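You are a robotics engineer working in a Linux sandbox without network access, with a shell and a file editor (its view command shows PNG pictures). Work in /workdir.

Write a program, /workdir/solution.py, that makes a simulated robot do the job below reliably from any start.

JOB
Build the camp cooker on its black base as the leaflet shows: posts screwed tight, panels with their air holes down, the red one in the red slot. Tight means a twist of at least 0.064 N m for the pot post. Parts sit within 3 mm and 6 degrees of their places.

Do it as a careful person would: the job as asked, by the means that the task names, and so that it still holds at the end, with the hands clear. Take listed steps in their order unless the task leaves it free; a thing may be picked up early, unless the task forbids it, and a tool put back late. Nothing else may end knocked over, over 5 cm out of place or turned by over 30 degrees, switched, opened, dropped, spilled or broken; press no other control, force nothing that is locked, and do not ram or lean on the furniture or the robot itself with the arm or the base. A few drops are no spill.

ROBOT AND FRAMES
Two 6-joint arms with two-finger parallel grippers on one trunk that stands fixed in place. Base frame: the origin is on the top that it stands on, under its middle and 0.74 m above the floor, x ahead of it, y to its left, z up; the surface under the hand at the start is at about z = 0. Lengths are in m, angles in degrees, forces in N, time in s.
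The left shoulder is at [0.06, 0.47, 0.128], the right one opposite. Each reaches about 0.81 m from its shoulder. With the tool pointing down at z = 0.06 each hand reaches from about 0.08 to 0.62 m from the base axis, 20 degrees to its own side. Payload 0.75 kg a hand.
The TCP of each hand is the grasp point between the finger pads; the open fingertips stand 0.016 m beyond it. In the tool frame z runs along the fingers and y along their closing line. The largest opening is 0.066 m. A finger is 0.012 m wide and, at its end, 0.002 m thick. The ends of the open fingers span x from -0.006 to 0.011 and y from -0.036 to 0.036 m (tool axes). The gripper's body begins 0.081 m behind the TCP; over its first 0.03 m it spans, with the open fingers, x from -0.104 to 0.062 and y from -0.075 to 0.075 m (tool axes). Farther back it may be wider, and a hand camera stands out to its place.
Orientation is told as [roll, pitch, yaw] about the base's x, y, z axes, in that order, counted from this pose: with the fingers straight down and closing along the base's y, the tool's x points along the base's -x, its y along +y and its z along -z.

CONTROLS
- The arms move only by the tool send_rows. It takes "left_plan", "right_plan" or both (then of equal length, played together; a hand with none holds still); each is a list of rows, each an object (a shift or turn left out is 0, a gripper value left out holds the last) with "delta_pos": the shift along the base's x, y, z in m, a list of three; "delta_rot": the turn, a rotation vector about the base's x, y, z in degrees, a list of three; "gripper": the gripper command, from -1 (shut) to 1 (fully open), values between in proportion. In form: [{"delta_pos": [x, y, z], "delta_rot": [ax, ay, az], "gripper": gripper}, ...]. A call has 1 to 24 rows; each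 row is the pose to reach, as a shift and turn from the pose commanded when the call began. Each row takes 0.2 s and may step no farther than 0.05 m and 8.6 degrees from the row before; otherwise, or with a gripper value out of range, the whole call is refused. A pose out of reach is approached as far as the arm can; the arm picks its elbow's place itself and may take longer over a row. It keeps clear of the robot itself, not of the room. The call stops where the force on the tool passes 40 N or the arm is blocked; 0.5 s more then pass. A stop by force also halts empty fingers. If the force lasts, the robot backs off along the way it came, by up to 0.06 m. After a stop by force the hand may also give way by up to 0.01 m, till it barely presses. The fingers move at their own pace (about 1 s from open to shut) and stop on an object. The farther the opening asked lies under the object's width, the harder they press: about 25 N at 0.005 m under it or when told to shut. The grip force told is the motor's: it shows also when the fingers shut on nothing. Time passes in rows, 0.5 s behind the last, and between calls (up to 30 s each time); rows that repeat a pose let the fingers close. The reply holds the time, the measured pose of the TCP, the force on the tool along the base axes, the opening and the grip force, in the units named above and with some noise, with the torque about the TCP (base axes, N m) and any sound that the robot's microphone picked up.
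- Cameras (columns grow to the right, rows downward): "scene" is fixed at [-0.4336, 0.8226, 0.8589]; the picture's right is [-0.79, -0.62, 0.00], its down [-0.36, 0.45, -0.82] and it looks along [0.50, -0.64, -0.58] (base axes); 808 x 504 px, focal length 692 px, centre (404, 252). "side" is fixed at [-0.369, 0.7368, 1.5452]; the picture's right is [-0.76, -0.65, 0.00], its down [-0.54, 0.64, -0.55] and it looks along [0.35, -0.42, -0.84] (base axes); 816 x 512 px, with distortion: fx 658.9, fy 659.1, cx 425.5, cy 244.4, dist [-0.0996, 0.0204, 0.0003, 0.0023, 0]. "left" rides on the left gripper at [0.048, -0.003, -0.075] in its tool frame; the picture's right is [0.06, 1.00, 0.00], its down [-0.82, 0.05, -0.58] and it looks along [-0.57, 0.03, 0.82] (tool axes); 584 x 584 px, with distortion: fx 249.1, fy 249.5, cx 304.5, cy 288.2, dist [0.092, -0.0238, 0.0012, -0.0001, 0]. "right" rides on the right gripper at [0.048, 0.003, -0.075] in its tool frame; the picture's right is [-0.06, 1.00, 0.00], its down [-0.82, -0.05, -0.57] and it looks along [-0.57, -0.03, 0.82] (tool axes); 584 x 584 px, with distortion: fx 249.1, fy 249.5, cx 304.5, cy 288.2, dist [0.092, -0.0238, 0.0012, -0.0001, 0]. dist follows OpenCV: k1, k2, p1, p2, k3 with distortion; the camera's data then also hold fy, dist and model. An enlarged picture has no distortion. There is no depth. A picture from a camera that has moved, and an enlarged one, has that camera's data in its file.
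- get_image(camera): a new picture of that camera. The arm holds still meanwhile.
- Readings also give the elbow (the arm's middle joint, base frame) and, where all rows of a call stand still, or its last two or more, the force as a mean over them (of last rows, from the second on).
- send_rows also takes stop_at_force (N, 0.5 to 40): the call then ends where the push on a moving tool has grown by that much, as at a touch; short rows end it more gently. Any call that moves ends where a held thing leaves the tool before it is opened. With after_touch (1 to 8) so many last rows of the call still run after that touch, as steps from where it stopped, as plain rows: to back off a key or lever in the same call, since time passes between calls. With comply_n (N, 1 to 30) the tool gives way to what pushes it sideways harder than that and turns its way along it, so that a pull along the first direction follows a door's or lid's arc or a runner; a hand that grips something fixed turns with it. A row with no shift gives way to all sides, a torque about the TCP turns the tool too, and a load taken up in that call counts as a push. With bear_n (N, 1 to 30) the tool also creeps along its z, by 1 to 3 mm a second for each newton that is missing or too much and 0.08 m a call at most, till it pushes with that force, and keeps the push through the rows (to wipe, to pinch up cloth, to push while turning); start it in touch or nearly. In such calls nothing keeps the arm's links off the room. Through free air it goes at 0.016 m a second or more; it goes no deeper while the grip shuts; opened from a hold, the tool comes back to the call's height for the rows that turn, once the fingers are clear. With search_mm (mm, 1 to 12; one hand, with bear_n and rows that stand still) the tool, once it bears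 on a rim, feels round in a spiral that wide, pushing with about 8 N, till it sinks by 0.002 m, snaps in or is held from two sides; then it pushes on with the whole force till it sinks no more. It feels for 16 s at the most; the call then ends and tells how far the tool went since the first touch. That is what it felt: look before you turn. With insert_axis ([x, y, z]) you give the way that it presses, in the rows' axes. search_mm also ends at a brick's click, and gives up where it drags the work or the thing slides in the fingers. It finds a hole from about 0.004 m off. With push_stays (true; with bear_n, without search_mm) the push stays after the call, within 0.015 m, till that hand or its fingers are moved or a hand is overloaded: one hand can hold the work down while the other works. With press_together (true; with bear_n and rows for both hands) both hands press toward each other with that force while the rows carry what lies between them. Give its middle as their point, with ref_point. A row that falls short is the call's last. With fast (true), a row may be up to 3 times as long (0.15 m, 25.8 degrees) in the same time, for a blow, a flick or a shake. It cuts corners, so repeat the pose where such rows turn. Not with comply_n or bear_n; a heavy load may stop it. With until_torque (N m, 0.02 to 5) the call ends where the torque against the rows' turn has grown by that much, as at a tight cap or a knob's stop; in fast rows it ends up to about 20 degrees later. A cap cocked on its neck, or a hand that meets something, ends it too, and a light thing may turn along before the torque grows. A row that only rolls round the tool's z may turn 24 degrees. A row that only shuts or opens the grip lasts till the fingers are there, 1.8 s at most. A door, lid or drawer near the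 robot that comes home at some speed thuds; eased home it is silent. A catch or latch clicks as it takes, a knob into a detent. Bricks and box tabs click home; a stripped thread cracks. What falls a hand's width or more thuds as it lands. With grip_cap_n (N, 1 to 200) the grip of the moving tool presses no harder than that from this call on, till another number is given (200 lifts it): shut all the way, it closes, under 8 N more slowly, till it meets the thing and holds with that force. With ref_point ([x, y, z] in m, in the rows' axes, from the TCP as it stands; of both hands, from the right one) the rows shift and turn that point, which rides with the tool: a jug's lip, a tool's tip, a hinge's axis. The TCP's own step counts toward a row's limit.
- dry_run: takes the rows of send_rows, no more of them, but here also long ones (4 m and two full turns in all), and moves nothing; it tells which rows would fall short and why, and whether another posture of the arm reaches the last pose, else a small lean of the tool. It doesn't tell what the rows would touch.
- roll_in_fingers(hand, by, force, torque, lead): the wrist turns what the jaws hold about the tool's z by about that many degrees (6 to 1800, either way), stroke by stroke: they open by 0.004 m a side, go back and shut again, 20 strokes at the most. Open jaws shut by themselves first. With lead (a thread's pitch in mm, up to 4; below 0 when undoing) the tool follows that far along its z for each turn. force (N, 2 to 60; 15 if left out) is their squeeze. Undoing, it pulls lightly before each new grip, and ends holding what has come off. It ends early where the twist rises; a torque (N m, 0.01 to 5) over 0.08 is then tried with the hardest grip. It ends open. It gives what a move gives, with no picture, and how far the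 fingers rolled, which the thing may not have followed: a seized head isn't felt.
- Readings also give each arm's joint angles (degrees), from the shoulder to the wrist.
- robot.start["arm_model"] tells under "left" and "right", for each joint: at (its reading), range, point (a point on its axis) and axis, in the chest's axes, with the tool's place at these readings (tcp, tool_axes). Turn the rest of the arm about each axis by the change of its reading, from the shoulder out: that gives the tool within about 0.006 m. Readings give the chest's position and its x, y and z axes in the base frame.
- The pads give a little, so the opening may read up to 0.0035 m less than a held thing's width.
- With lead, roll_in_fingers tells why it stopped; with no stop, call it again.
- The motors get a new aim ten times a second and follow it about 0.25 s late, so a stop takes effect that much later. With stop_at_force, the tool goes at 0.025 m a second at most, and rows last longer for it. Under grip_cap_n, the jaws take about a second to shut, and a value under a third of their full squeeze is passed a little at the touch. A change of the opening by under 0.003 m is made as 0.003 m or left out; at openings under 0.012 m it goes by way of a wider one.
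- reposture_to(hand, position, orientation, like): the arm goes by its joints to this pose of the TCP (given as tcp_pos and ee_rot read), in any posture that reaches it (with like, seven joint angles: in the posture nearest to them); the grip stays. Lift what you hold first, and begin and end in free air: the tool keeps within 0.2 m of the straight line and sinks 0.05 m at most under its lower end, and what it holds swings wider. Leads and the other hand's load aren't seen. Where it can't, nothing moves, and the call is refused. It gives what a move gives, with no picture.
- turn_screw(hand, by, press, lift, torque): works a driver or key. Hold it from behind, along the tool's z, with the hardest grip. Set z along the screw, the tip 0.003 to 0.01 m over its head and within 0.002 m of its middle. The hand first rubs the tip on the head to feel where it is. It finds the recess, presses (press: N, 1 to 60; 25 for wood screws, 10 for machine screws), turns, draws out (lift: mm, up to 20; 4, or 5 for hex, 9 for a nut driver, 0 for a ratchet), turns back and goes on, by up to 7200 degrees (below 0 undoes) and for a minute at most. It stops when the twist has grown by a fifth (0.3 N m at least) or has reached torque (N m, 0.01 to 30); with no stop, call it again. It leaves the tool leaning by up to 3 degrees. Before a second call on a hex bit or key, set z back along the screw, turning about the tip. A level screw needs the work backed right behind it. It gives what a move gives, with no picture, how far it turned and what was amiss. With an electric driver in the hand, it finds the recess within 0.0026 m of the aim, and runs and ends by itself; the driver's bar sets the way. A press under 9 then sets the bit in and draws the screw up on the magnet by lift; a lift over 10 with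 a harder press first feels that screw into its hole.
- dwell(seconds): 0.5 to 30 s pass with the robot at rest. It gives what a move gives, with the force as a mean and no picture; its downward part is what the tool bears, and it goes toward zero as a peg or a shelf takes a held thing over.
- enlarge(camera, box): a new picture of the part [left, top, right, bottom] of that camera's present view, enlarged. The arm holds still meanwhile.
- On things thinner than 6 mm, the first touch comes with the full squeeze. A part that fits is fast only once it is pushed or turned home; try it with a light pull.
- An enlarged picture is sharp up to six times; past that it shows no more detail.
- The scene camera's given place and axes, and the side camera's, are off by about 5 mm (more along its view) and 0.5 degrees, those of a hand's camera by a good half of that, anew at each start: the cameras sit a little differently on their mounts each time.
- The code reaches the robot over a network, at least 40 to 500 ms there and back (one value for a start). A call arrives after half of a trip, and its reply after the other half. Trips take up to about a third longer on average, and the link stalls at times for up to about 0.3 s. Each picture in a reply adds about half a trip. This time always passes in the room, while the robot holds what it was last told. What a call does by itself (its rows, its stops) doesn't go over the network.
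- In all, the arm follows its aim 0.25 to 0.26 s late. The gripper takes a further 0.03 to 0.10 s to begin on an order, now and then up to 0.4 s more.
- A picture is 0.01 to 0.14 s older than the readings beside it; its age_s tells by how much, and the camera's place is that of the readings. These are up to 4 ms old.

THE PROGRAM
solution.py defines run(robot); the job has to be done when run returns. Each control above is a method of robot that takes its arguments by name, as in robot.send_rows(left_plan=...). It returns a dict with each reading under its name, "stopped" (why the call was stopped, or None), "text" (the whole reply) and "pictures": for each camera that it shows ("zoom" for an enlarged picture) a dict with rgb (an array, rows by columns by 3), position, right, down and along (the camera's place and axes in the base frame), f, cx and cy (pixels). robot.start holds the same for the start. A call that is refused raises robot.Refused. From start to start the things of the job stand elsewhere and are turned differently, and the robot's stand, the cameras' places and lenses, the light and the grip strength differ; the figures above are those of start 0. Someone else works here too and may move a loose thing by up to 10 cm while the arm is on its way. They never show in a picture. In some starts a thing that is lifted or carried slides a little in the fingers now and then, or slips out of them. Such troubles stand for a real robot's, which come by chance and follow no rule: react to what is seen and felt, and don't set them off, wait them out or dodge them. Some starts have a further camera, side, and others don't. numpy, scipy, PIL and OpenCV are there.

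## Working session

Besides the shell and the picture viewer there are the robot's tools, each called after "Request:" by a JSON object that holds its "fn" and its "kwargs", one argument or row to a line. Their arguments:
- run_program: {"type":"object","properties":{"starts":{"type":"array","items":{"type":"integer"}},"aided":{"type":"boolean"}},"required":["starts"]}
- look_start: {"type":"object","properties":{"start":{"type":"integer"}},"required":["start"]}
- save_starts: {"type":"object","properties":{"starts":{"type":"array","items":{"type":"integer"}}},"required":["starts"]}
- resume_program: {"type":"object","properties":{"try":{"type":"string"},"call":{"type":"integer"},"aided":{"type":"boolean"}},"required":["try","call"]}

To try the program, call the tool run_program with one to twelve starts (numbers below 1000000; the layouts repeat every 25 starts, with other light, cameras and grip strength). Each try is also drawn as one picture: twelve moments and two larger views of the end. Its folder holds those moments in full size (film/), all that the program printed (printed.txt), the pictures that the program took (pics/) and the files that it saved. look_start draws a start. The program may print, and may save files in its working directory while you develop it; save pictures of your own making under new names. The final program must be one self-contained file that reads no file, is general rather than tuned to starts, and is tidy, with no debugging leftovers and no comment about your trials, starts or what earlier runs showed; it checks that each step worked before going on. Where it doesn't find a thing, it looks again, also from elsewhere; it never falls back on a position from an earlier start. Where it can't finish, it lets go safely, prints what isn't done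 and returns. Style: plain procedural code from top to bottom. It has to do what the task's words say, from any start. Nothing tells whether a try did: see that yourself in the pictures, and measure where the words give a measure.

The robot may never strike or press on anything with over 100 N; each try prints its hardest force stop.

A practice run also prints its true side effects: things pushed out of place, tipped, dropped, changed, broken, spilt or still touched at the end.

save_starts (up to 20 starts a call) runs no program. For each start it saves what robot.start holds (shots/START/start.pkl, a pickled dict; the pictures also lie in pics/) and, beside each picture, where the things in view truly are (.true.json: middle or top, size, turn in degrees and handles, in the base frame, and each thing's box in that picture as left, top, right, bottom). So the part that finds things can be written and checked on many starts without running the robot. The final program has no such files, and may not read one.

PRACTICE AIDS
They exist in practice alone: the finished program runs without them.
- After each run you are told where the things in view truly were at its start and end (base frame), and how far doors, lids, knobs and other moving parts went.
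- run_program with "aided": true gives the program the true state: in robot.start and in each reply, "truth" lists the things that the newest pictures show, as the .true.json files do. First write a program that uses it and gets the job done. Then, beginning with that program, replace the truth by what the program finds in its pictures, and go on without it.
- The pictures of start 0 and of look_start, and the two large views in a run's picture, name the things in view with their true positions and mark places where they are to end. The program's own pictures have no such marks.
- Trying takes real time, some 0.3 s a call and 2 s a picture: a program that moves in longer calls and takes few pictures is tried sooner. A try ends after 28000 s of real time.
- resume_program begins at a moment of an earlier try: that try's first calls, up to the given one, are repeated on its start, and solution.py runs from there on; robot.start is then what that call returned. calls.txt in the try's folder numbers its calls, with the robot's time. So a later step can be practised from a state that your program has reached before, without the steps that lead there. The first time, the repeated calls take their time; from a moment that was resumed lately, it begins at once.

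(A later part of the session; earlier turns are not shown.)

```bash
cd /workdir; cat src/30_see.py src/parts.py
```

```text
# ---------------------------------------------------------------- shapes
# An edge sample is a row: point (3), direction (3), and which side is brighter (+1, -1, or 0 for either).


def line(start, end, count, bright=0):
    start, end = np.array(start, float), np.array(end, float)
    points = start + (end - start) * ((np.arange(count) + 0.5) / count)[:, None]
    return np.c_[points, np.tile(unit(end - start), (count, 1)), np.full(count, bright)]


def circle(radius, z, count, centre=(0, 0), bright=0):
    a = 2 * np.pi * (np.arange(count) + 0.5) / count
    return np.c_[centre[0] + radius * np.cos(a), centre[1] + radius * np.sin(a), np.full(count, z),
                 -np.sin(a), np.cos(a), np.zeros(count), np.full(count, bright)]


def moved(pose, edges):
    return np.c_[apply(pose, edges[:, :3]), edges[:, 3:6] @ pose[:3, :3].T, edges[:, 6]]


def flanks(low, high, eye, count):
    """The two outline lines of a cone, given by (radius, z) at its ends, as seen from the eye."""
    radius_at_eye = low[0] + (high[0] - low[0]) * (eye[2] - low[1]) / (high[1] - low[1])
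    cosine = radius_at_eye / (np.hypot(eye[0], eye[1]) + 1e-9)
    if abs(cosine) >= 0.97:
        return np.zeros((0, 7))
    angles = bearing(eye) + np.array([1, -1]) * np.arccos(cosine)
    return np.concatenate([line(*[(r * np.cos(a), r * np.sin(a), z) for r, z in (low, high)], count) for a in angles])


def behind_hull(planes, points, eye):
    """Which points a convex solid hides from the eye."""
    height, rate = points @ planes[:, :3].T + planes[:, 3], (eye - points) @ planes[:, :3].T
    crossing = -height / np.where(np.abs(rate) < 1e-12, 1e-12, rate)
    enters = np.where(rate < 0, crossing, 0).max(1)
    leaves = np.where(rate >= 0, crossing, 1).min(1)
    return np.maximum(enters, 0.004) < leaves


def behind_lathe(profile, points, eye):
    """Which points a surface of revolution, given as (radius, z) corners, hides from the eye."""
    ray = eye - points
    hidden = np.zeros(len(points), bool)
    for (r0, z0), (r1, z1) in zip(profile[:-1], profile[1:]):
        if abs(z1 - z0) < 1e-9:
            t = (z0 - points[:, 2]) / (ray[:, 2] + 1e-12)
            radius = norm(points[:, :2] + t[:, None] * ray[:, :2], axis=1)
            hidden |= (t > 0.004) & (t < 1) & (radius > min(r0, r1)) & (radius < max(r0, r1))
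            continue
        slope = (r1 - r0) / (z1 - z0)
        radius, growth = r0 + slope * (points[:, 2] - z0), slope * ray[:, 2]
        a = (ray[:, :2] ** 2).sum(1) - growth ** 2 + 1e-15
        b = (points[:, :2] * ray[:, :2]).sum(1) - radius * growth
        square = b * b - a * ((points[:, :2] ** 2).sum(1) - radius ** 2)
        for side in (1, -1):
            t = (-b + side * np.sqrt(np.abs(square))) / a
            z = points[:, 2] + t * ray[:, 2]
            hidden |= (square > 1e-13) & (t > 0.004) & (t < 1) & (z > min(z0, z1)) & (z < max(z0, z1))
    return hidden


def shape(name, edges, profile=(), cones=(), hulls=(), handle=()):
    """A thing's marked edges, the cones and handle whose outlines show, and the solids that hide what lies behind."""
    edges, handle = np.concatenate(edges), np.reshape(handle, (-1, 3)) * MM
    return SimpleNamespace(name=name, edges=edges, handle=handle, points=np.r_[edges[:, :3], handle],
                           profile=np.array(profile) * MM, cones=np.array(cones) * MM,
                           hulls=[np.unique(ConvexHull(hull).equations.round(7), axis=0) for hull in hulls])


def hidden_by(thing, pose, points, eye):
    points, eye = apply(inv(pose), points), apply(inv(pose), eye)
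    hidden = behind_lathe(thing.profile, points, eye)
    for planes in thing.hulls:
        hidden |= behind_hull(planes, points, eye)
    return hidden


def own_edges(thing, eye):
    """The edge samples of a thing that show from an eye given in the thing's frame."""
    outline = [flanks(low, high, eye, max(3, int((high[1] - low[1]) / 0.003))) for low, high in thing.cones]
    for a, b in zip(thing.handle, thing.handle[1:]):
        aside = HANDLE_RADIUS * unit(np.cross(b - a, eye - a))
        outline += [line(a + aside, b + aside, 4), line(a - aside, b - aside, 4)]
    edges = np.concatenate([thing.edges] + outline)
    return edges[~hidden_by(thing, np.eye(4), edges[:, :3], eye)]


def finger_shape(side):
    """One finger, its pad at y = 0."""
    def at(*corners):
        return np.array(corners) * [MM, side * MM, MM]
    edges = [line(*at((7.5, 0.22, 16.63), (-1.0, 0.18, 16.59)), 10, -side),
             line(*at((8.29, 3.12, 16), (17.0, 21.3, -26.7)), 15, side),
             line(*at((-1.54, 0.18, 16.59), (-25.16, 6.82, -47.8)), 18, -side)]
    wedge = at((10.5, 0.6, 17.2), (-2.2, 0.6, 17.2), (10.5, 4, 17.2), (-2.2, 4, 17.2),
               (26, 5.5, -45), (-29, 6, -55), (22, 30, -42), (-29, 30, -55))
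    root = at((29, 5.5, -45), (29, 38, -45), (36, 6, -56), (36, 38, -56), (-29, 6, -50), (-29, 38, -50),
              (25, 6, -80), (25, 60, -80), (-29, 6, -80), (-29, 60, -80))
    return shape("finger", edges, hulls=[wedge, root])


def base_shape():
    """The base, its red slot toward -x: the bright tops of the slots, the pan's seat and the studs."""
    edges = [circle(0.03400, 0.0149, 48, bright=-1), circle(0.03685, 0.0149, 48, bright=1)]
    for k in range(6):
        slot = [line((x, -0.037, 0.022), (x, 0.037, 0.022), 14, bright)
                for x, bright in ((0.07234, -1), (0.07463, 1), (0.08139, -1), (0.08362, 1))]
        if k != 3:
            slot += [line((0.074, side * y, 0.022), (0.083, side * y, 0.022), 3, side * bright)
                     for y, bright in ((0.04057, 1), (0.04186, -1)) for side in (1, -1)]
        edges.append(moved(spin(k * 60 * DEG), np.concatenate(slot)))
    edges += [circle(0.002, 0.019, 8, spin(k * 120 * DEG)[:2, 0] * STUD_RADIUS, 1) for k in range(3)]
    return shape("base", edges)


HANDLE_RADIUS = 0.0028
STUD_RADIUS = 0.047
SLOT_RADIUS = 0.078
PLATE = 0.010
FINGERS = {side: finger_shape(side) for side in (1, -1)}
BASE = base_shape()

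#PARTS

# ---------------------------------------------------------------- seeing


def pixels(view, points):
    """Picture coordinates of points given in the camera's frame."""
    depth = np.maximum(points[..., 2], 1e-3)
    x, y = points[..., 0] / depth, points[..., 1] / depth
    if view.dist is not None:
        k1, k2, p1, p2, k3 = view.dist
        r = np.minimum(x * x + y * y, 3.0)
        grow = 1 + r * (k1 + r * (k2 + r * k3))
        x, y = x * grow + 2 * p1 * x * y + p2 * (r + 2 * x * x), y * grow + p1 * (r + 2 * y * y) + 2 * p2 * x * y
    return np.stack([view.fx * x + view.cx, view.fy * y + view.cy], -1)


def in_picture(view, spots, margin=4):
    return np.all((spots > margin) & (spots < np.array(view.image.shape[1::-1]) - 1 - margin), axis=-1)


def sample(image, spots, border=cv2.BORDER_CONSTANT):
    spots = np.clip(spots, -9999, 9999).astype(np.float32)
    return cv2.remap(image, spots[..., 0], spots[..., 1], cv2.INTER_LINEAR, borderMode=border)


def redness(view, points):
    colour = np.median(sample(view.image, pixels(view, apply(inv(view.camera), points))[None])[0], 0)
    return (colour[0] - colour[1]) / (colour[0] + 20)


def tool_in_picture(arm, picture):
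    """The tool's reading at the time of a picture; the offsets of the camera's given place are learnt on the way."""
    tool = reported_camera(picture) @ inv(arm.mount)
    slopes = np.c_[np.eye(3), tool[:3, :3]]
    arm.squares += slopes.T @ slopes
    arm.products += slopes.T @ gap(tool, reported_tool(cell.reading, arm.hand)).reshape(2, 3).T
    move, swing = (slopes @ np.linalg.solve(arm.squares, arm.products)).T
    return frame(turn(swing) @ tool[:3, :3], tool[:3, 3] + move)


def make_view(arm, picture):
    exact = solve_joints(arm, tool_in_picture(arm, picture), arm.joints, nominal=True)
    arm.joints = arm.joints if exact is None else exact
    view = SimpleNamespace(
        arm=arm, joints=arm.joints.copy(), opening=arm.opening, slopes={},
        image=cv2.GaussianBlur(picture["rgb"].astype(np.float32), (0, 0), 0.7), dist=picture.get("dist"),
        fx=picture["f"], fy=picture.get("fy", picture["f"]), cx=picture["cx"] - 0.5, cy=picture["cy"] - 0.5)
    place_view(view)
    return view


def place_view(view):
    view.tool = true_tool(view.arm, view.joints)
    view.camera = view.tool @ true_mount(view.arm)


def look(arm, points=None, margin=12):
    """A picture from the hand's camera, enlarged round the points if they are given."""
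    if points is not None:
        points = apply(inv(true_tool(arm) @ true_mount(arm)), points)
        spots = pixels(arm.lens, points)
        size = arm.lens.image.shape[0]
        low, high = np.clip(spots.min(0) - margin, 0, size), np.clip(spots.max(0) + margin, 0, size)
        half = max((high - low).max() / 2, size / 11, arm.lens.fx * 0.048 / norm(points.mean(0)))
        if half < 0.45 * size:
            centre = np.clip((low + high) / 2, half, size - half)
            box = np.r_[centre - half, centre + half].tolist()
            return make_view(arm, cell.robot.enlarge(camera=arm.hand, box=box)["pictures"]["zoom"])
    return make_view(arm, cell.robot.get_image(camera=arm.hand)["pictures"][arm.hand])


def in_the_way(view, points, thing, pose):
    """Which world points on a thing at this pose are hidden by the fingers or by the other parts."""
    others = [(FINGERS[side], view.tool @ shift(y=side * view.opening / 2)) for side in (1, -1)]
    for part in cell.parts:
        place = pose_of(part)
        if place is not None and (part.thing is not thing or norm(place[:3, 3] - pose[:3, 3]) > 0.025):
            others.append((part.thing, place))
    hidden = np.zeros(len(points), bool)
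    for other, place in others:
        hidden |= hidden_by(other, place, points, view.camera[:3, 3])
    return hidden


def pose_of(part):
    """A part's pose in the world, whether it lies loose, is held or sits on the base; None if it is not known."""
    if part.pose is None or part.carrier is None:
        return part.pose
    return (cell.base if part.carrier == "base" else true_tool(getattr(cell, part.carrier))) @ part.pose


def floor_under(point):
    return MAT + PLATE * (norm((point - cell.base[:3, 3])[:2]) < 0.095)


def showing(view, thing, pose):
    """The edge samples of a thing at this pose that the view should show."""
    eye = apply(inv(pose), view.camera[:3, 3])
    edges = own_edges(thing.face if is_toppled(thing, pose) and abs(unit(eye)[1]) > 0.25 else thing, eye)
    points = apply(pose, edges[:, :3])
    seen = in_picture(view, pixels(view, apply(inv(view.camera), points)))
    if thing.name != "finger":
        seen &= ~in_the_way(view, points, thing, pose)
    if thing.name.endswith("panel") and tilt_of(pose) < 30 * DEG:
        seen &= points[:, 2] > floor_under(pose[:3, 3]) + 0.013
    return edges[seen]


def handle_blues(views, pose):
    """How blue the views are where the handle of the pot at this pose should show clear of the pot."""
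    loop, blues = POT.handle[1:-1], []
    points = apply(pose, np.linspace(loop[:-1], loop[1:], 4).reshape(-1, 3))
    for view in views:
        eye, spots = view.camera[:3, 3], pixels(view, apply(inv(view.camera), points))
        covered = in_the_way(view, points, POT, pose) | hidden_by(POT, pose, 3 * points - 2 * eye, eye)
        red, _, blue = sample(view.image, spots[None])[0].T
        blues.append(((blue - red) / (blue + red + 20))[in_picture(view, spots) & ~covered])
    return np.concatenate(blues)


def edge_spots(view, poses, edges):
    """Places and normals in the picture of edge samples, for one pose or a stack of poses."""
    to_camera = inv(view.camera) @ poses
    axes = np.swapaxes(to_camera[..., :3, :3], -1, -2)
    points = edges[:, :3] @ axes + to_camera[..., None, :3, 3]
    spots = pixels(view, points)
    along = unit(pixels(view, points + 1e-4 * edges[:, 3:6] @ axes) - spots)
    return spots, np.stack([along[..., 1], -along[..., 0]], -1)


def nearest_edges(view, spots, normals, bright, reach):
    """How far along each normal the picture has an edge; NaN where it has none."""
    steps = np.arange(-reach - 1, reach + 1.01, 0.5)
    across = spots[:, None] + steps[:, None] * normals[:, None]
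    along = (normals[:, ::-1] * [-1.5, 1.5])[:, None]
    profile = sum(sample(view.image, across + k * along, cv2.BORDER_REPLICATE) for k in (-1, 0, 1)) / 3
    change, steps = profile[:, 2:] - profile[:, :-2], steps[1:-1]
    strength = np.sqrt((change ** 2).mean(2)) * (bright[:, None] * change.mean(2) >= 0)
    before, here, after = strength[:, :-2], strength[:, 1:-1], strength[:, 2:]
    peaks = (here >= after) & (here > before) & (here > 2.5)
    merit = peaks * np.sqrt(here) * np.exp(-1.4 * (steps[1:-1] / reach) ** 2)
    best = np.arange(len(spots)), merit.argmax(1)
    refined = 0.25 * (before[best] - after[best]) / np.minimum(before[best] - 2 * here[best] + after[best], -1e-6)
    return np.where(merit[best] > 0, steps[1:-1][best[1]] + refined, np.nan)


def fit_pose(views, thing, pose, doubt, reaches=(8, 5, 3, 2), prior=None, pivot=np.eye(4)):
    """Draws a thing's edges onto those in the views. doubt is the spread round the prior, in the pivot's axes."""
    anchor, back = (pose if prior is None else prior) @ pivot, inv(pivot)
    x, information = untwist(inv(anchor) @ pose @ pivot), np.diag(doubt ** -2.0)
    misses, expected = np.zeros(0), 0
    for reach in reaches:
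        pose, matches, expected = anchor @ twist(x) @ back, [], 0
        for view in views:
            edges = showing(view, thing, pose)
            expected += len(edges)
            if len(edges):
                spots, normals = edge_spots(view, pose, edges)
                offsets = nearest_edges(view, spots, normals, edges[:, 6], reach)
                found = np.isfinite(offsets)
                matches.append((view, edges[found, :3], (spots + offsets[:, None] * normals)[found], normals[found]))
        if sum(len(match[1]) for match in matches) < 6:
            return SimpleNamespace(pose=pose, share=0.0, count=0, covariance=np.diag(doubt ** 2))

        def errors(y):
            trial = anchor @ twist(y) @ back
            return np.concatenate([((pixels(view, apply(inv(view.camera) @ trial, points)) - goals) * normals).sum(1)
                                   for view, points, goals, normals in matches])
        misses, slopes = jacobian(errors, x)
        step = np.zeros(6)
        for scale in np.geomspace(reach, max(0.5, reach / 6), 6):
            weights = 1 / (1 + ((misses + slopes @ step) / scale) ** 2) ** 2
            information = slopes.T @ (slopes * weights[:, None]) + np.diag(doubt ** -2.0)
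            step = -np.linalg.solve(information, slopes.T @ (weights * misses) + x / doubt ** 2)
        x, misses = x + step, misses + slopes @ step
    pose, count = anchor @ twist(x) @ back, int((np.abs(misses) < 0.6 * reaches[-1]).sum())
    return SimpleNamespace(pose=pose, share=count / expected, count=count, covariance=inv(information))


def slope_map(view, blur):
    """Per pixel, the colour slope of the channel that changes most, levelled off toward length one."""
    if blur not in view.slopes:
        image = cv2.GaussianBlur(view.image, (0, 0), blur)
        dx, dy = cv2.Sobel(image, cv2.CV_32F, 1, 0) * blur / 8, cv2.Sobel(image, cv2.CV_32F, 0, 1) * blur / 8
        channel = (dx * dx + dy * dy).argmax(2)[..., None]
        slope = np.dstack([np.take_along_axis(d, channel, 2) for d in (dx, dy)])
        view.slopes[blur] = slope / (norm(slope, axis=2, keepdims=True) + 5)
    return view.slopes[blur]


def agreement(view, poses, edges, blur):
    """For each of a stack of poses, how well the picture's slopes cross the edges (0 to 1)."""
    spots, normals = edge_spots(view, poses, edges)
    slopes = sample(slope_map(view, blur), spots)
    crossing = (slopes * normals).sum(-1)
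    either = np.abs(crossing) - np.abs((slopes * normals[..., ::-1] * [1, -1]).sum(-1))
    return np.where(edges[:, 6] == 0, either, crossing * edges[:, 6]).mean(-1)


def search_pose(views, thing, pose, span, blur=1.5, tries=2000, pivot=np.eye(4)):
    """The pose within the span, in the pivot's axes, whose edges agree best with the views."""
    shown = [(view, showing(view, thing, pose)) for view in views]
    shown = [(view, moved(inv(pivot), edges[::len(edges) // 130 + 1])) for view, edges in shown if len(edges)]
    trials = np.r_[np.zeros((1, 6)), dice.uniform(-1, 1, (tries, 6)) * span]
    for scatter in (0.2, 0.12, 0.07, 0.04, 0.02, 0.0):
        poses = np.tile(np.eye(4), (len(trials), 1, 1))
        poses[:, :3, :3], poses[:, :3, 3] = Rotation.from_rotvec(trials[:, 3:]).as_matrix(), trials[:, :3]
        merit = sum((len(edges) * agreement(view, pose @ pivot @ poses, edges, blur) for view, edges in shown),
                    np.zeros(len(trials)))
        best = trials[np.argsort(-merit, kind="stable")[:15]]
        trials = np.r_[best, np.repeat(best, 30, 0) + dice.normal(size=(450, 6)) * span * scatter]
    return pose @ pivot @ twist(best[0]) @ inv(pivot)



def lathe(name, circles, profile, cones, handle=()):
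    """A round part from its marked circles (radius, z, samples), its cross-section and its outlined cones, in mm."""
    edges = [circle(r * MM, z * MM, count) for r, z, count in circles]
    return shape(name, edges, profile, cones, handle=handle)


def ring_shape():
    edges, tabs = [circle(0.056, 0.0038, 60), circle(0.028, 0.0038, 40)], []
    for k in range(3):
        edges.append(circle(0.0037, 0.0038, 14, spin(k * 120 * DEG)[:2, 0] * STUD_RADIUS))
        tab = [line((x, -0.01, 0.022), (x, 0.01, 0.022), 6) for x in (0.0505, 0.0531)]
        tab += [line((x, y, 0.005), (x, y, 0.021), 4) for x in (0.0505, 0.0531) for y in (-0.01, 0.01)]
        place = spin((60 + k * 120) * DEG)
        edges.append(moved(place, np.concatenate(tab)))
        tabs.append(apply(place, [(x, y, z) for x in (0.0506, 0.053) for y in (-0.0099, 0.0099) for z in (0, 0.0219)]))
    return shape("ring", edges, [(28.1, 3.7), (55.9, 3.7)], hulls=tabs)


def air_holes(bright=0):
    return np.concatenate([circle(0.004, 0, 8, (x, 0), bright) for x in (-0.024, -0.008, 0.008, 0.024)])


def panel_shape(name, height):
    """A panel in its xz plane. Edge-on the short edges across its corners weigh much; face-on its air holes show."""
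    outline = np.array([(-38, 0, 0), (-38, 0, height - 5), (-33, 0, height),
                        (33, 0, height), (38, 0, height - 5), (38, 0, 0)]) * MM
    half = np.array([0, MM, 0])
    edges = [line(a + side * half, b + side * half, count)
             for a, b, count in zip(outline, outline[1:], (8, 2, 14, 2, 8)) for side in (1, -1)]
    corners = [line(corner - 0.6 * half, corner + 0.6 * half, 8) for corner in outline]
    foot = [line(outline[0] + side * half, outline[-1] + side * half, 8) for side in (1, -1)]
    holes = [moved(HOLE_ROW @ frame(turn([90 * DEG, 0, 0]), side * half), air_holes()) for side in (1, -1)]
    core = (outline - [0, 0, height * MM / 2]) * 0.997 + [0, 0, height * MM / 2]
    hulls = [np.r_[core - 0.9 * half, core + 0.9 * half]]
    panel = shape(name, edges + corners, hulls=hulls)
    panel.face = shape(name, edges + foot + holes, hulls=hulls)
    return panel


def is_toppled(thing, pose):
    return thing.name.endswith("panel") and tilt_of(pose) > 15 * DEG


HOLE_ROW = shift(z=0.0198)
POST = lathe("post", [(7.45, 0, 19), (7.45, 11, 19), (7.27, 70, 19), (1.8, 83, 13)],
             [(0, 0), (7.35, 0), (7.35, 69.5), (7.17, 69.9), (2.9, 69.9), (2.9, 80), (1.7, 82.9), (0, 82.9)],
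             [((7.45, 0), (7.45, 69.5)), ((3, 70), (3, 80))])
PAN = lathe("pan", [(33.6, 2.4, 45), (33.6, 16, 45), (32.3, 16, 44), (32.3, 2.4, 44)],
            [(0, 2.3), (33.5, 2.3), (33.5, 15.9), (32.4, 15.9), (32.4, 2.3)], [((33.6, 2.4), (33.6, 16))])
STOVE = lathe("stove", [(29.2, 5.5, 41), (29.2, 25.3, 41), (23.5, 43.8, 35), (19.1, 39, 31)],
              [(0, 0), (25, 0), (29.1, 5.5), (29.1, 25.3), (28, 31), (22, 41), (22.5, 43.5), (21.9, 43.5),
               (19.4, 38.9), (0, 38.9)], [((29.2, 5.5), (29.2, 25.3))])
COVER = lathe("cover", [(18.5, 1.9, 30), (6, 1.9, 18), (5.35, 17, 17)],
              [(0, 0), (18.4, 0), (18.4, 1.8), (5.9, 1.8), (5.9, 16), (0, 16)], [((6, 1.9), (6, 16))])
RING = ring_shape()
TALL_PANEL = panel_shape("tall panel", 85)
RED_PANEL = panel_shape("red panel", 45)
POT = lathe("pot", [(40.9, 2, 52), (41, 70, 53), (39.74, 70, 51)],
            [(0, 1.9), (40.8, 1.9), (40.9, 69.9), (39.84, 69.9), (39.84, 1.9)], [((40.9, 2), (41, 70))],
            [(-43, 0, 59), (-55.5, 0, 59), (-62.7, 0, 56.8), (-65.8, 0, 51.5), (-65.8, 0, 28.5), (-62.7, 0, 23.2),
             (-55.5, 0, 21), (-43, 0, 21)])
LID = lathe("lid", [(42.9, 10, 100), (7.6, 13.5, 18), (8.75, 29.8, 20)],
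            [(0, 0), (38, 0), (38, 8), (42.8, 8), (42.8, 9.9), (7.5, 13.4), (8.65, 29.7), (0, 29.7)],
            [((7.6, 13.5), (8.75, 29.8))])
```

```bash
cd /workdir; cat src/50_plan.py src/55_find.py
```

```text
# ---------------------------------------------------------------- grips


def pinch(point, heading=0.0, lean=0.0):
    """The tool's pose that has the middle of its pads on the point (millimetres, degrees)."""
    return hand_pose(np.array(point) * MM, heading * DEG, lean * DEG) @ shift(*-PAD)


def handling(thing, turns, grips, footprint, width, clear, entry, slack=4.0, leeway=2.5, squeeze=200):
    """How a kind of part is handled; lengths are in millimetres.

    turns: in how many turns about its axis it looks the same.
    grips: (tool pose, cost) in its frame.
    footprint: upright bars (end, end, radius, top) that enclose it.
    width, clear: the opening that holds it, and the one that passes round it.
    entry: how far above its seat it first meets it.
    slack, leeway: how far beside its seat it may be let go, and how far it may stay.
    """
    vars(thing).update(turns=turns, grips=grips, width=width * MM, clear=clear * MM, entry=entry * MM, slack=slack * MM,
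                       leeway=leeway * MM, squeeze=squeeze, top=footprint[0][3] * MM,
                       height=max(bar[3] for bar in footprint) * MM,
                       footprint=[(np.r_[a, top] * MM, np.r_[b, top] * MM, r * MM) for a, b, r, top in footprint])


def disc(radius, top):
    return (0, 0), (0, 0), radius, top


def leaning(z, leans, offsets=(0,)):
    return [(pinch((x, 0, z), 0, lean), 0.06 * abs(lean) + 0.1 * abs(x)) for lean in leans for x in offsets]


def wall_grips(radius, z, azimuths, leans):
    return [(spin(azimuth * DEG) @ pinch((radius, 0, z), heading, lean), 0.08 * abs(lean))
            for azimuth in azimuths for heading in (90, -90) for lean in leans]


def facing_handle(grips):
    """Makes a grip on the pot the dearer the farther it has the camera from the handle, which shows its turn."""
    return [(grip, cost + 40 * norm((apply(grip, CAMERA) - POT.handle[1])[:2])) for grip, cost in grips]


TABS = [(*apply(spin(k * DEG), [(52, -9, 0), (52, 9, 0)])[:, :2], 1.5, 22) for k in (60, 180, 300)]
POT_BARS = [disc(41, 70), ((-41, 0), (-66, 0), 3, 62)]
POT_BY_HANDLE = SimpleNamespace(**vars(POT))
handling(POST, 24, leaning(56, (0, 10, 16, 22, 30)), [disc(7.5, 70), disc(3, 83)],
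         width=14.5, clear=36, entry=5.5)
handling(PAN, 72, wall_grips(33, 11.5, [0], (-5, 0, 5)), [disc(34, 16)],
         width=1.3, clear=18, entry=4.5, slack=2.2)
handling(STOVE, 24, leaning(23, (-18, -12, 0, 12, 18)), [disc(29.5, 44)],
         width=58, clear=66, entry=14, slack=1.4, leeway=1.5, squeeze=12)
handling(COVER, 24, leaning(11, (0, 10, 20)), [disc(18.5, 2), disc(6, 17)],
         width=12, clear=26, entry=5, slack=1.8, leeway=2.1)
handling(RING, 3, wall_grips(51.8, 13.5, [60], (-12, 0, 12)), [disc(56, 4)] + TABS,
         width=2.6, clear=18, entry=13.5)
handling(TALL_PANEL, 2, leaning(77, (0, 10, 20, 30)), [((-37, 0), (37, 0), 1.2, 85)],
         width=2, clear=22, entry=12)
handling(RED_PANEL, 2, leaning(40, (0, 10, 20, 30), (0, -10, -20)), [((-37, 0), (37, 0), 1.2, 45)],
         width=2, clear=18, entry=8)
handling(POT, 1, facing_handle(wall_grips(40.3, 58, range(-120, 121, 30), (-12, 0, 12))), POT_BARS,
         width=1.5, clear=20, entry=19, slack=1.2, leeway=1.5)
handling(POT_BY_HANDLE, 1, leaning(55, (10, 20, 30), [-60]), POT_BARS,
         width=5.6, clear=24, entry=0)
handling(LID, 24, leaning(23, (-25, 0, 15, 20, 25, 35)), [disc(43, 12), disc(9, 30)],
         width=17, clear=36, entry=8, slack=1.6, leeway=1.9)
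# A fallen post is gripped so far aslant that the hand stays above the mat as it stands it up, or squarely to shift it.
FALLEN_GRIPS = [(pinch((-2 * np.sign(lean), 0, z), 0, lean), 0.3 * (abs(lean) - 55) + 0.2 * abs(z - 56))
                for lean in (-62, -55, 55, 65) for z in (48, 56, 63)]
FALLEN_GRIPS += [(pinch((-2 * np.sign(lean), 0, z), 0, lean), 1) for lean in (-90, 90) for z in (12, 28, 44, 60)]
BASE.footprint = [(np.array([0, 0, 0.011]), np.array([0, 0, 0.011]), 0.1)] + [
    (*apply(spin(k * 60 * DEG), [(SLOT_RADIUS, -0.037, 0.022), (SLOT_RADIUS, 0.037, 0.022)]), 0.006) for k in range(6)]
WHOLE_MAT = np.array([0, 0, MAT]), np.array([0, 0, MAT]), 1.0
LEAFLET = np.array([LEAFLET_EDGE + 2.04, 0, 0.4]), np.array([LEAFLET_EDGE + 2.04, 0, 0.4]), 2.0


def hand_points(opening, body=BODY):
    """Points all over the fingers, the gripper's body and its camera, in the tool's frame."""
    levels = np.array([(16.6, -1.5, 9, 2), (0, -7, 12, 8), (-20, -15, 17, 19), (-40, -23, 22, 27), (-48, -26, 30, 28),
                       (-60, -29, 33, 29)]) * MM
    points = []
    for z in np.linspace(levels[-1, 0], levels[0, 0], 14):
        low, high, thick = (np.interp(-z, -levels[:, 0], levels[:, k]) for k in (1, 2, 3))
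        points += [(x, side * (opening / 2 + y), z) for x in np.linspace(low, high, 7) for y in np.linspace(0, thick, 4)
                   for side in (1, -1)]
    camera = [CAMERA + (x, y, 0.003) for x in (-0.015, 0, 0.015) for y in (-0.018, 0, 0.018)]
    return np.r_[points, body, camera]


def obstacles(but=None):
    """The upright bars that enclose the known parts, the held one and this one left out."""
    placed = [(part.thing, pose_of(part)) for part in cell.parts
              if part is not but and part.pose is not None and part.carrier in (None, "base")]
    placed.append((BASE, cell.base))
    return [(apply(pose, a), apply(pose, b), r) for thing, pose in placed for a, b, r in thing.footprint]


def clearances(points, bars):
    """How near the points come to the robot's trunk and to each bar."""
    rooms = [norm(points[:, :2], axis=1).min() - TRUNK]
    for a, b, radius in bars:
        along, offsets = (b - a)[:2], points[:, :2] - a[:2]
        offsets = offsets - np.clip(offsets @ along / (along @ along + 1e-12), 0, 1)[:, None] * along
        rooms.append(np.maximum(np.hypot(*offsets.T) - radius, points[:, 2] - max(a[2], b[2])).min())
    return np.array(rooms)


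def awkwardness(arm, tool, points, bars):
    """The cost of a pose: a stretched or folded arm, little room, a grip that has just failed, a far-turned wrist."""
    wrist = apply(tool, [0, 0, -0.2]) + [0, 0, 0.035] - arm.shoulder
    folded = max(0.0, 0.24 - norm(wrist), 0.14 - shoulder_room(arm, tool))
    stretch = max(0.0, norm(wrist) - 0.572) / 0.01 + folded / 0.02
    if stretch > 3.5 or apply(tool, points[points[:, 2] < -0.078])[:, 2].min() < MAT + 0.012:
        return np.inf
    crowding = np.exp(np.minimum(-clearances(apply(tool, points), bars) / 0.004, 4)).sum()
    repeats = sum(np.exp(-norm(gap(tool, snag) / spread(30, 35)) ** 2) for snag in cell.snags)
    turned = abs(wrap(bearing(-tool[:3, 0]) - bearing(wrist))) / np.pi
    return stretch ** 2 + 12 * crowding + 4 * repeats + turned + 20 * abs(tool[2, 1])


def clear_of(thing, grip):
    """How far above the grip the fingertips are clear of the part."""
    return max(0.03, thing.height + 0.014 - apply(grip, [0, 0, TIP])[2])


def way_out(thing, pose, grip):
    """The shift that takes the fingers clear of the part: upward, or back along a toppled panel."""
    if is_toppled(thing, pose):
        return shift(z=0.008) @ shift(*pose[:3, :3] @ unit(grip[:3, 2] * [1, 0, 1]) * -0.035)
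    return shift(z=clear_of(thing, grip))


def best_turn(arm, thing, pose, grip, points, bars):
    """Among the turns in which the thing looks the same, the pose that suits the grip best, and its cost."""
    bars = [bar for bar in bars if norm((bar[0] - pose[:3, 3])[:2]) < 0.25 + bar[2]]
    poses = [pose @ spin(2 * np.pi * k / thing.turns) for k in range(thing.turns)]
    costs = [awkwardness(arm, option @ grip, points, bars) for option in poses]
    for k in np.argsort(costs)[:12]:
        lifts = np.eye(4), shift(z=0.005) @ way_out(thing, poses[k], grip)
        if costs[k] < np.inf and all(posture(arm, lift @ poses[k] @ grip) is not None for lift in lifts):
            return poses[k], costs[k]
    return pose, np.inf


def mat_behind(part):
    """Where a part lies on the bare top, the raised mat may begin right behind it."""
    x, y, z = pose_of(part)[:3, 3]
    middle = np.array([x + 0.6 * part.thing.footprint[0][2] + 1.0, y, MAT])
    return [(middle, middle, 1.0)] if z < MAT / 2 else []


def has_fallen(part):
    return part.thing is POST and part.pose is not None and tilt_of(pose_of(part)) > 45 * DEG


def opening_for(part):
    """How far the fingers open to pass round the part; a fallen post often lies close beside something."""
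    return 0.025 if has_fallen(part) else 0.022 if is_toppled(part.thing, pose_of(part)) else part.thing.clear


def plan_scoops(arm, part, bars):
    """Grips on the side of a toppled panel, the best first. The flatter it lies, the more the hand may be banked."""
    top, plans = round(part.thing.top / MM), []
    points = np.concatenate([hand_points(share * opening_for(part), CROSS) for share in (1, 0.6, 0.2)])
    holds = [pinch((-32 * np.sign(lean), 0, z), 0, lean)
             for lean in (-62, -50, 50, 60, 70, 78) for z in range(top - 9, 27, -6)]
    angles = [a for a in np.radians([-54, -45, -30, -15, 0, 15, 30, 45, 54]) if abs(a) < 0.7 * tilt_of(pose_of(part))]
    for hold, angle in itertools.product(holds, angles):
        bank = shift(z=0.013) @ frame(turn([angle, 0, 0])) @ shift(z=-0.013)
        swept = np.r_[points, apply(inv(bank) @ shift(z=-0.015) @ bank, points)]
        start, cost = best_turn(arm, part.thing, pose_of(part), hold @ bank, swept, bars + [WHOLE_MAT, LEAFLET])
        plans.append(SimpleNamespace(arm=arm, grip=hold @ bank, hold=hold, start=start, cost=cost + 50 * angle ** 2))
    return sorted((plan for plan in plans if plan.cost < 130), key=lambda plan: plan.cost)


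def standing_room(arm, thing, grips, bars):
    """The best free place on the mat where the arm has all these grips on an upright panel, and its cost."""
    points, foot = hand_points(thing.clear, CROSS), line((-0.042, 0, 0), (0.042, 0, 0), 12)[:, :3]
    spots = [cell.base @ shift(-0.025, y) @ spin(yaw * DEG)
             for y in np.arange(-0.27, 0.38, 0.04) for yaw in range(0, 360, 20)]
    options = [(sum(awkwardness(arm, spot @ grip, points, bars) for grip in grips), spot)
               for spot in spots if clearances(apply(spot, foot) * [1, 1, 0], bars).min() > 0.008]
    for cost, spot in sorted(options, key=lambda option: option[0]):
        poses = [shift(z=z) @ spot @ grip for grip in grips for z in (0, 0.03)]
        if cost < np.inf and all(posture(arm, pose, 24) is not None for pose in poses):
            return spot, cost
    return None, np.inf


def plan_rescue(part, seat):
    """The plan that scoops a toppled panel up, stands it on the mat and takes it from there to the seat, or None."""
    thing, bars, plans = part.thing, obstacles(but=part) + cell.pegs, []
    for arm in cell.arms:
        ends = [(*best_turn(arm, thing, cell.base @ seat, grip, hand_points(0.01), bars), grip, cost)
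                for grip, cost in thing.grips]
        end, last, grip, _ = min(ends, key=lambda option: option[1] + option[3])
        for scoop in plan_scoops(arm, part, bars) if last < np.inf else []:
            if all(scoop.cost + last + 5 < plan.cost for plan in plans):
                spot, cost = standing_room(arm, thing, (scoop.hold, grip), bars + [LEAFLET])
                plans.append(SimpleNamespace(arm=arm, grip=grip, start=spot, seat=inv(cell.base) @ end, scoop=scoop,
                                             cost=scoop.cost + cost + last))
    return min((plan for plan in plans if plan.cost < np.inf), key=lambda plan: plan.cost, default=None)


def plan_move(part, seat):
    """The arm and grip that take the part from where it is to the seat (base frame), or None."""
    if is_toppled(part.thing, pose_of(part)):
        return plan_rescue(part, seat)
    thing, bars, plans = part.thing, obstacles(but=part) + cell.pegs, []
    taking, leaving = hand_points(opening_for(part)), hand_points(min(thing.width + 0.008, WIDEST))
    for arm in cell.arms:
        for grip, cost in FALLEN_GRIPS if has_fallen(part) else thing.grips:
            start, first = best_turn(arm, thing, pose_of(part), grip, taking, bars + mat_behind(part))
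            if first < np.inf:
                end, second = best_turn(arm, thing, cell.base @ seat, grip, leaving, bars)
                cost = cost + first + second
                plans.append(SimpleNamespace(arm=arm, grip=grip, start=start, seat=inv(cell.base) @ end, cost=cost))
    return min((plan for plan in plans if plan.cost < np.inf), key=lambda plan: plan.cost, default=None)


def plan_wedge(part, seat):
    """The arm and the grip, by the fingertips and a little askew, for the top of a panel that stands in its slot."""
    bars, points, plans = obstacles(but=part), hand_points(part.thing.clear), []
    for lean, bank, x in itertools.product(range(-30, 31, 10), range(-16, 17, 8), (0, -20)):
        grip = hand_pose((x * MM, 0, part.thing.top - 0.002), 6 * DEG, lean * DEG, bank * DEG) @ shift(*-PAD)
        for arm in cell.arms:
            pose, cost = best_turn(arm, part.thing, cell.base @ seat, grip, points, bars)
            cost += 0.06 * abs(lean) + 0.05 * abs(bank) + 0.1 * abs(x)
            plans.append(SimpleNamespace(arm=arm, grip=grip, start=pose, seat=inv(cell.base) @ pose, cost=cost))
    if min(plan.cost for plan in plans) == np.inf:
        raise Trouble("no hand can reach the %s in its slot" % part.thing.name)
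    return min(plans, key=lambda plan: plan.cost)


def aloft(arm, tool):
    """The pose raised till the hand and what it holds pass over everything."""
    points = [apply(part.pose, part.thing.points * [1, 1, 0]) for part in cell.parts if part.carrier == arm.hand]
    points = apply(tool, np.concatenate(points + [BODY, [(0, 0, TIP)]]))
    lowest = points[points[:, 2].argmin()]
    tops = [max(a[2], b[2]) for a, b, _ in obstacles()] if cell.base is not None else []
    rise = max(0.0, max(tops + [MAT + TALL_PANEL.height]) + 0.02 - lowest[2])
    raised = shift(z=rise) @ tool
    return raised if posture(arm, raised) is not None else within_reach(arm, raised, lowest + [0, 0, rise], elbow=22)


def carry(arm, goal):
    """Goes up, across and down to the goal."""
    here = true_tool(arm)
    if norm(gap(here, goal)[:2]) < 0.015 and norm(gap(here, goal)[3:]) < 20 * DEG:
        return travel(arm, goal)
    ends = (aloft(arm, here), here), (aloft(arm, goal), goal)
    travel(arm, *[above for above, end in ends if above[2, 3] > end[2, 3] + 0.003], goal)


def park(arm):
    side = np.sign(arm.shoulder[1])
    carry(arm, hand_pose((0.30, 0.36 * side, 0.22), -side * 30 * DEG))


def take_turn(arm):
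    """Gets the other arm out of this one's way."""
    for other in cell.arms:
        if other is not arm and true_tool(other)[1, 3] * np.sign(other.shoulder[1]) < 0.3:
            park(other)


# ---------------------------------------------------------------- finding the parts

BENCH = (0.08, 0.5), (-0.47, 0.52)
RACK_PITCH = 0.045


def panel_sketch(panel, bright, half):
    """A panel from afar: its top edge shines as a broad stripe."""
    edges = [line((-0.033, side * half, panel.top), (0.033, side * half, panel.top), 20, -side * bright)
             for side in (1, -1)]
    edges += [line((x, 0, 0.014), (x, 0, panel.top - 0.005), 10) for x in (-0.038, 0.038)]
    return shape(panel.name, edges)


def fallen_sketch():
    """A post that lies along x, from above: its outline, brighter within."""
    corners = np.array([(-40, 0, 7.5), (-40, 7.4, 7.5), (30, 7.4, 7.5), (30, 3, 7.5), (40, 3, 7.5), (43, 0, 7.5)]) * MM
    return shape("fallen post", [line(a * [1, side, 1], b * [1, side, 1], count, -side)
                                 for a, b, count in zip(corners, corners[1:], (5, 12, 3, 6, 2)) for side in (1, -1)])


FALLEN_POST = fallen_sketch()
LYING = shift(-0.04, 0, 0.0075) @ frame(turn([0, 90 * DEG, 0]))
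SKETCHES = {"tall panel": panel_sketch(TALL_PANEL, 1, 0.003), "red panel": panel_sketch(RED_PANEL, 0, 0.002)}


def nearest_views(views, point, count):
    """The views that have the point in their picture, the nearest first."""
    views = [view for view in views if in_picture(view, pixels(view, apply(inv(view.camera), point)), -30)]
    return sorted(views, key=lambda view: norm(view.camera[:3, 3] - point))[:count]


def scan(views, sketch, yaws, centre, reach):
    """Poses on the mat within reach of the centre at which the views show edges like the sketch's, the best first."""
    side, found = 0.048, []
    grid = np.array([(x, y, 0) for x in np.arange(0, side, 0.004) for y in np.arange(0, side, 0.004)])
    for corner in [(x, y, MAT) for x in np.arange(*BENCH[0], side) for y in np.arange(*BENCH[1], side)]:
        middle = corner + grid.mean(0)
        near = nearest_views(views, middle, 4) if norm((middle - centre)[:2]) < reach else []
        for yaw in np.radians(yaws):
            poses, merit = np.tile(spin(yaw), (len(grid), 1, 1)), np.zeros(len(grid))
            poses[:, :3, 3] = corner + grid
            for view in near:
                edges = own_edges(sketch, apply(spin(-yaw), view.camera[:3, 3] - middle))
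                merit += np.maximum(agreement(view, poses, edges[::len(edges) // 40 + 1], 1.6), 0) ** 2
            found += [(merit[k], poses[k]) for k in np.argsort(-merit)[:4] if merit[k] > 0]
    return [pose for _, pose in sorted(found, key=lambda entry: -entry[0])]


def leading(poses, apart, admitted):
    """The first six of the admitted poses that lie so far apart."""
    chosen = []
    for pose in poses:
        if len(chosen) < 6 and all(norm((pose - other)[:2, 3]) > apart for other in chosen) and admitted(pose):
            chosen.append(pose)
    return chosen


def likeness(views, thing, pose):
    """How well the views bear the pose out, from 0 to 1."""
    if thing.name.endswith("panel"):
        top_edge = apply(pose, line((-0.03, 0, thing.top - 0.002), (0.03, 0, thing.top - 0.002), 15)[:, :3])
        if (max(redness(view, top_edge) for view in views) > 0.4) != (thing is RED_PANEL):
            return 0.0
    shown = [(view, showing(view, thing, pose)) for view in views]
    total = sum(len(edges) * agreement(view, pose[None], edges, 0.8)[0] for view, edges in shown if len(edges))
    return total / (sum(len(edges) for _, edges in shown) + 15)


def examine(views, thing, pose, racked=False):
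    """Works a rough pose out fully. Gives its likeness, counted higher for a panel in the racks, and the pose."""
    views, pivot = nearest_views(views, pose[:3, 3], 3), shift(z=thing.top)
    if not views:
        return 0.0, pose
    if thing.turns == 2:
        span = spread(2, 11, 3, 7, 1, 1.5) if racked else spread(18, 5, 3, 7, 2, 7)
    else:
        span = spread(7, 7, 9, *[7 if thing.top > 0.04 else 16] * 2, 0)
    pose = search_pose(views, thing, pose, span, 1.3, 3000, pivot)
    turned = [pose @ spin(yaw) for yaw in np.arange(0, 360 / thing.turns, 3) * DEG]
    if thing.name == "pot":
        pose = max(turned, key=lambda option: handle_blues(views, option).clip(0).sum())
    elif thing is RING:
        pose = max(turned, key=lambda option: likeness(views, thing, option))
    pose = fit_pose(views, thing, pose, loose_doubt(thing), (3, 2, 2), pivot=pivot).pose
    merit = likeness(views, thing, pose) * (1.5 if racked else 1)
    if apply(pose, thing.points)[:, 2].min() < -0.007 or (thing.turns == 2 and tilt_of(pose) > 13 * DEG):
        merit /= 2
    return merit, upright_under(apply(pose, [0, 0, thing.top]), pose) if thing.turns == 2 else pose


def upright_under(point, pose):
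    return shift(point[0], point[1], MAT) @ spin(bearing(pose[:3, 0]))


def loose_doubt(thing):
    return spread(4, 4, 3, 4, 4, 4 if thing.turns < 6 else 0.01)


def is_free(thing, pose):
    """Whether a thing at this pose would stand clear of the base and of the parts already known."""
    a, b, radius = thing.footprint[0]
    return clearances(apply(pose, np.linspace(a, b, 5)) * [1, 1, 0], obstacles()).min() > max(radius - 0.012, 0.008)


def beside_panels():
    """Where a panel would stand in the racks next to those of the loose panels that are known."""
    loose = [part.pose for part in cell.parts if part.thing.turns == 2 and part.carrier is None]
    return [pose @ shift(y=side * RACK_PITCH) for pose in loose if pose is not None for side in (1, -1)]


def find(views, thing, last=None):
    """Gives poses to the missing parts of a kind that the views show; with a last pose, only round that."""
    missing = [part for part in cell.parts if part.thing is thing and part.pose is None]
    if not missing:
        return
    centre, reach = (np.zeros(3), 1.0) if last is None else (last[:3, 3], 0.17)
    yaws = range(0, 180, 10) if thing.turns == 2 else [0]
    rough, examined = scan(views, SKETCHES.get(thing.name, thing), yaws, centre, reach), {}
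    for part in missing:
        chosen = leading(rough, 0.025, lambda pose: is_free(thing, pose))
        racks = beside_panels() + ([] if last is None else [upright_under(centre, last)])
        racks = [pose for pose in racks if thing.turns == 2 and norm((pose[:3, 3] - centre)[:2]) < reach]
        for k, pose in enumerate(racks + chosen):
            if pose.tobytes() not in examined and is_free(thing, pose):
                examined[pose.tobytes()] = examine(views, thing, pose, k < len(racks))
        merit, pose = max((entry for entry in examined.values() if is_free(thing, entry[1])),
                          key=lambda entry: entry[0], default=(0, None))
        if merit < {"post": 0.3, "tall panel": 0.3, "red panel": 0.18}.get(thing.name, 0.38):
            return
        part.pose, part.carrier = pose, None


def yellowness(view):
    """The view with only the yellowness of its picture, in which brass stands out from the mat."""
    _, green, blue = view.image.transpose(2, 0, 1)
    image = np.dstack([255 * (green - blue) / (green + blue + 20)] * 3)
    return SimpleNamespace(**{**vars(view), "image": image, "slopes": {}})


def find_fallen(views, last):
    """The pose of a post that lies on its side, or None; with a last pose, only round that."""
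    views, found = [yellowness(view) for view in views], []
    centre, reach = (np.zeros(3), 0.6) if last is None else (last[:3, 3], 0.17)
    poses = scan(views, FALLEN_POST, range(0, 360, 8), centre, reach)
    for rough in leading(poses, 0.012, lambda pose: pose[0, 3] < LEAFLET_EDGE):
        near = nearest_views(views, rough[:3, 3], 3)
        for pose in rough, rough @ shift(-0.01) @ spin(np.pi):
            pose = search_pose(near, FALLEN_POST, pose, spread(12, 4, 9, 0, 6, 6), 1.3, 3000)
            found.append((likeness(near, FALLEN_POST, pose), pose @ LYING))
    merit, pose = max(found, key=lambda entry: entry[0], default=(0, None))
    return pose if merit > 0.4 else None


def face_panel(arm, thing, pose):
    """Brings the camera close before the upper face of a toppled panel."""
    target, normal = apply(pose, [0, 0, thing.top / 2]), pose[:3, 1] * np.sign(pose[2, 1])
    heading = bearing(0.8 * unit(target * [1, 1, 0]) - normal)
    carry(arm, aloft(arm, within_reach(arm, viewpoint(target, heading, 0.19, 30 * DEG), target)))


def find_toppled(views, thing, last):
    """The pose of a panel that leans or lies somewhere, or None: its air holes give it away, a close look decides."""
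    centre, reach = (np.zeros(3), 0.6) if last is None else (last[:3, 3], 0.17)
    row, found = shape("air holes", [moved(HOLE_ROW, air_holes(bright=-1))]), []
    poses = scan(views, row, range(0, 180, 5), centre, reach)
    for rough in leading(poses, 0.008, lambda pose: pose[0, 3] < LEAFLET_EDGE):
        near = nearest_views(views, rough[:3, 3], 3)
        for lean in -100, -76, -52, -28, 28, 52, 76, 100:
            pose = rough @ HOLE_ROW @ frame(turn([lean * DEG, 0, 0])) @ inv(HOLE_ROW)
            pose = search_pose(near, thing, pose, spread(3, 7, 7, 14, 6, 6), 1.3, 2000, HOLE_ROW)
            found.append((likeness(near, thing, pose), pose, near[0].arm))
    for _, pose, arm in sorted((entry for entry in found if entry[0] > 0.25), key=lambda entry: -entry[0])[:4]:
        take_turn(arm)
        face_panel(arm, thing, pose)
        pose = sight_standing(arm, thing, pose, 6, [], 0.6)
        if pose is not None and is_toppled(thing, pose):
            return pose
    return None


def find_again(views, part, last=None):
    """Looks for one part in new views; a post or a panel may have fallen over."""
    if part.thing is POST:
        part.pose = find_fallen(views, last)
    elif part.thing.turns == 2:
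        part.pose = find_toppled(views, part.thing, last)
    find(views, part.thing, last)


def look_down(arm, spot, swing=0.0):
    """A wide picture of the mat round the spot."""
    target = np.r_[spot[:2], MAT]
    carry(arm, within_reach(arm, viewpoint(target, bearing(target - arm.shoulder) + swing, 0.32, -10 * DEG), target))
    return look(arm)


def survey(arm, swing=0.0):
    """Pictures of this arm's half of the mat."""
    side = np.sign(arm.shoulder[1])
    take_turn(arm)
    set_opening(arm, WIDEST)
    return [look_down(arm, (x, y * side), swing) for x, y in ((0.2, 0.08), (0.36, 0.15), (0.36, 0.34), (0.19, 0.34))]


def look_for(part, last=None):
    """Looks for a part round the place where it was last, then all over the mat from new sides."""
    part.pose, part.carrier = None, None
    if last is not None:
        spot = last[:3, 3]
        arm = min(cell.arms, key=lambda arm: norm(arm.shoulder - spot))
        take_turn(arm)
        set_opening(arm, WIDEST)
        find_again([look_down(arm, spot, swing * DEG) for swing in (-40, 0, 40)], part, last)
    for swing in (25, -25):
        if part.pose is None:
            find_again([view for arm in cell.arms for view in survey(arm, swing * DEG)], part)
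    if part.pose is None:
        raise Trouble("the %s was not found" % part.thing.name)
```

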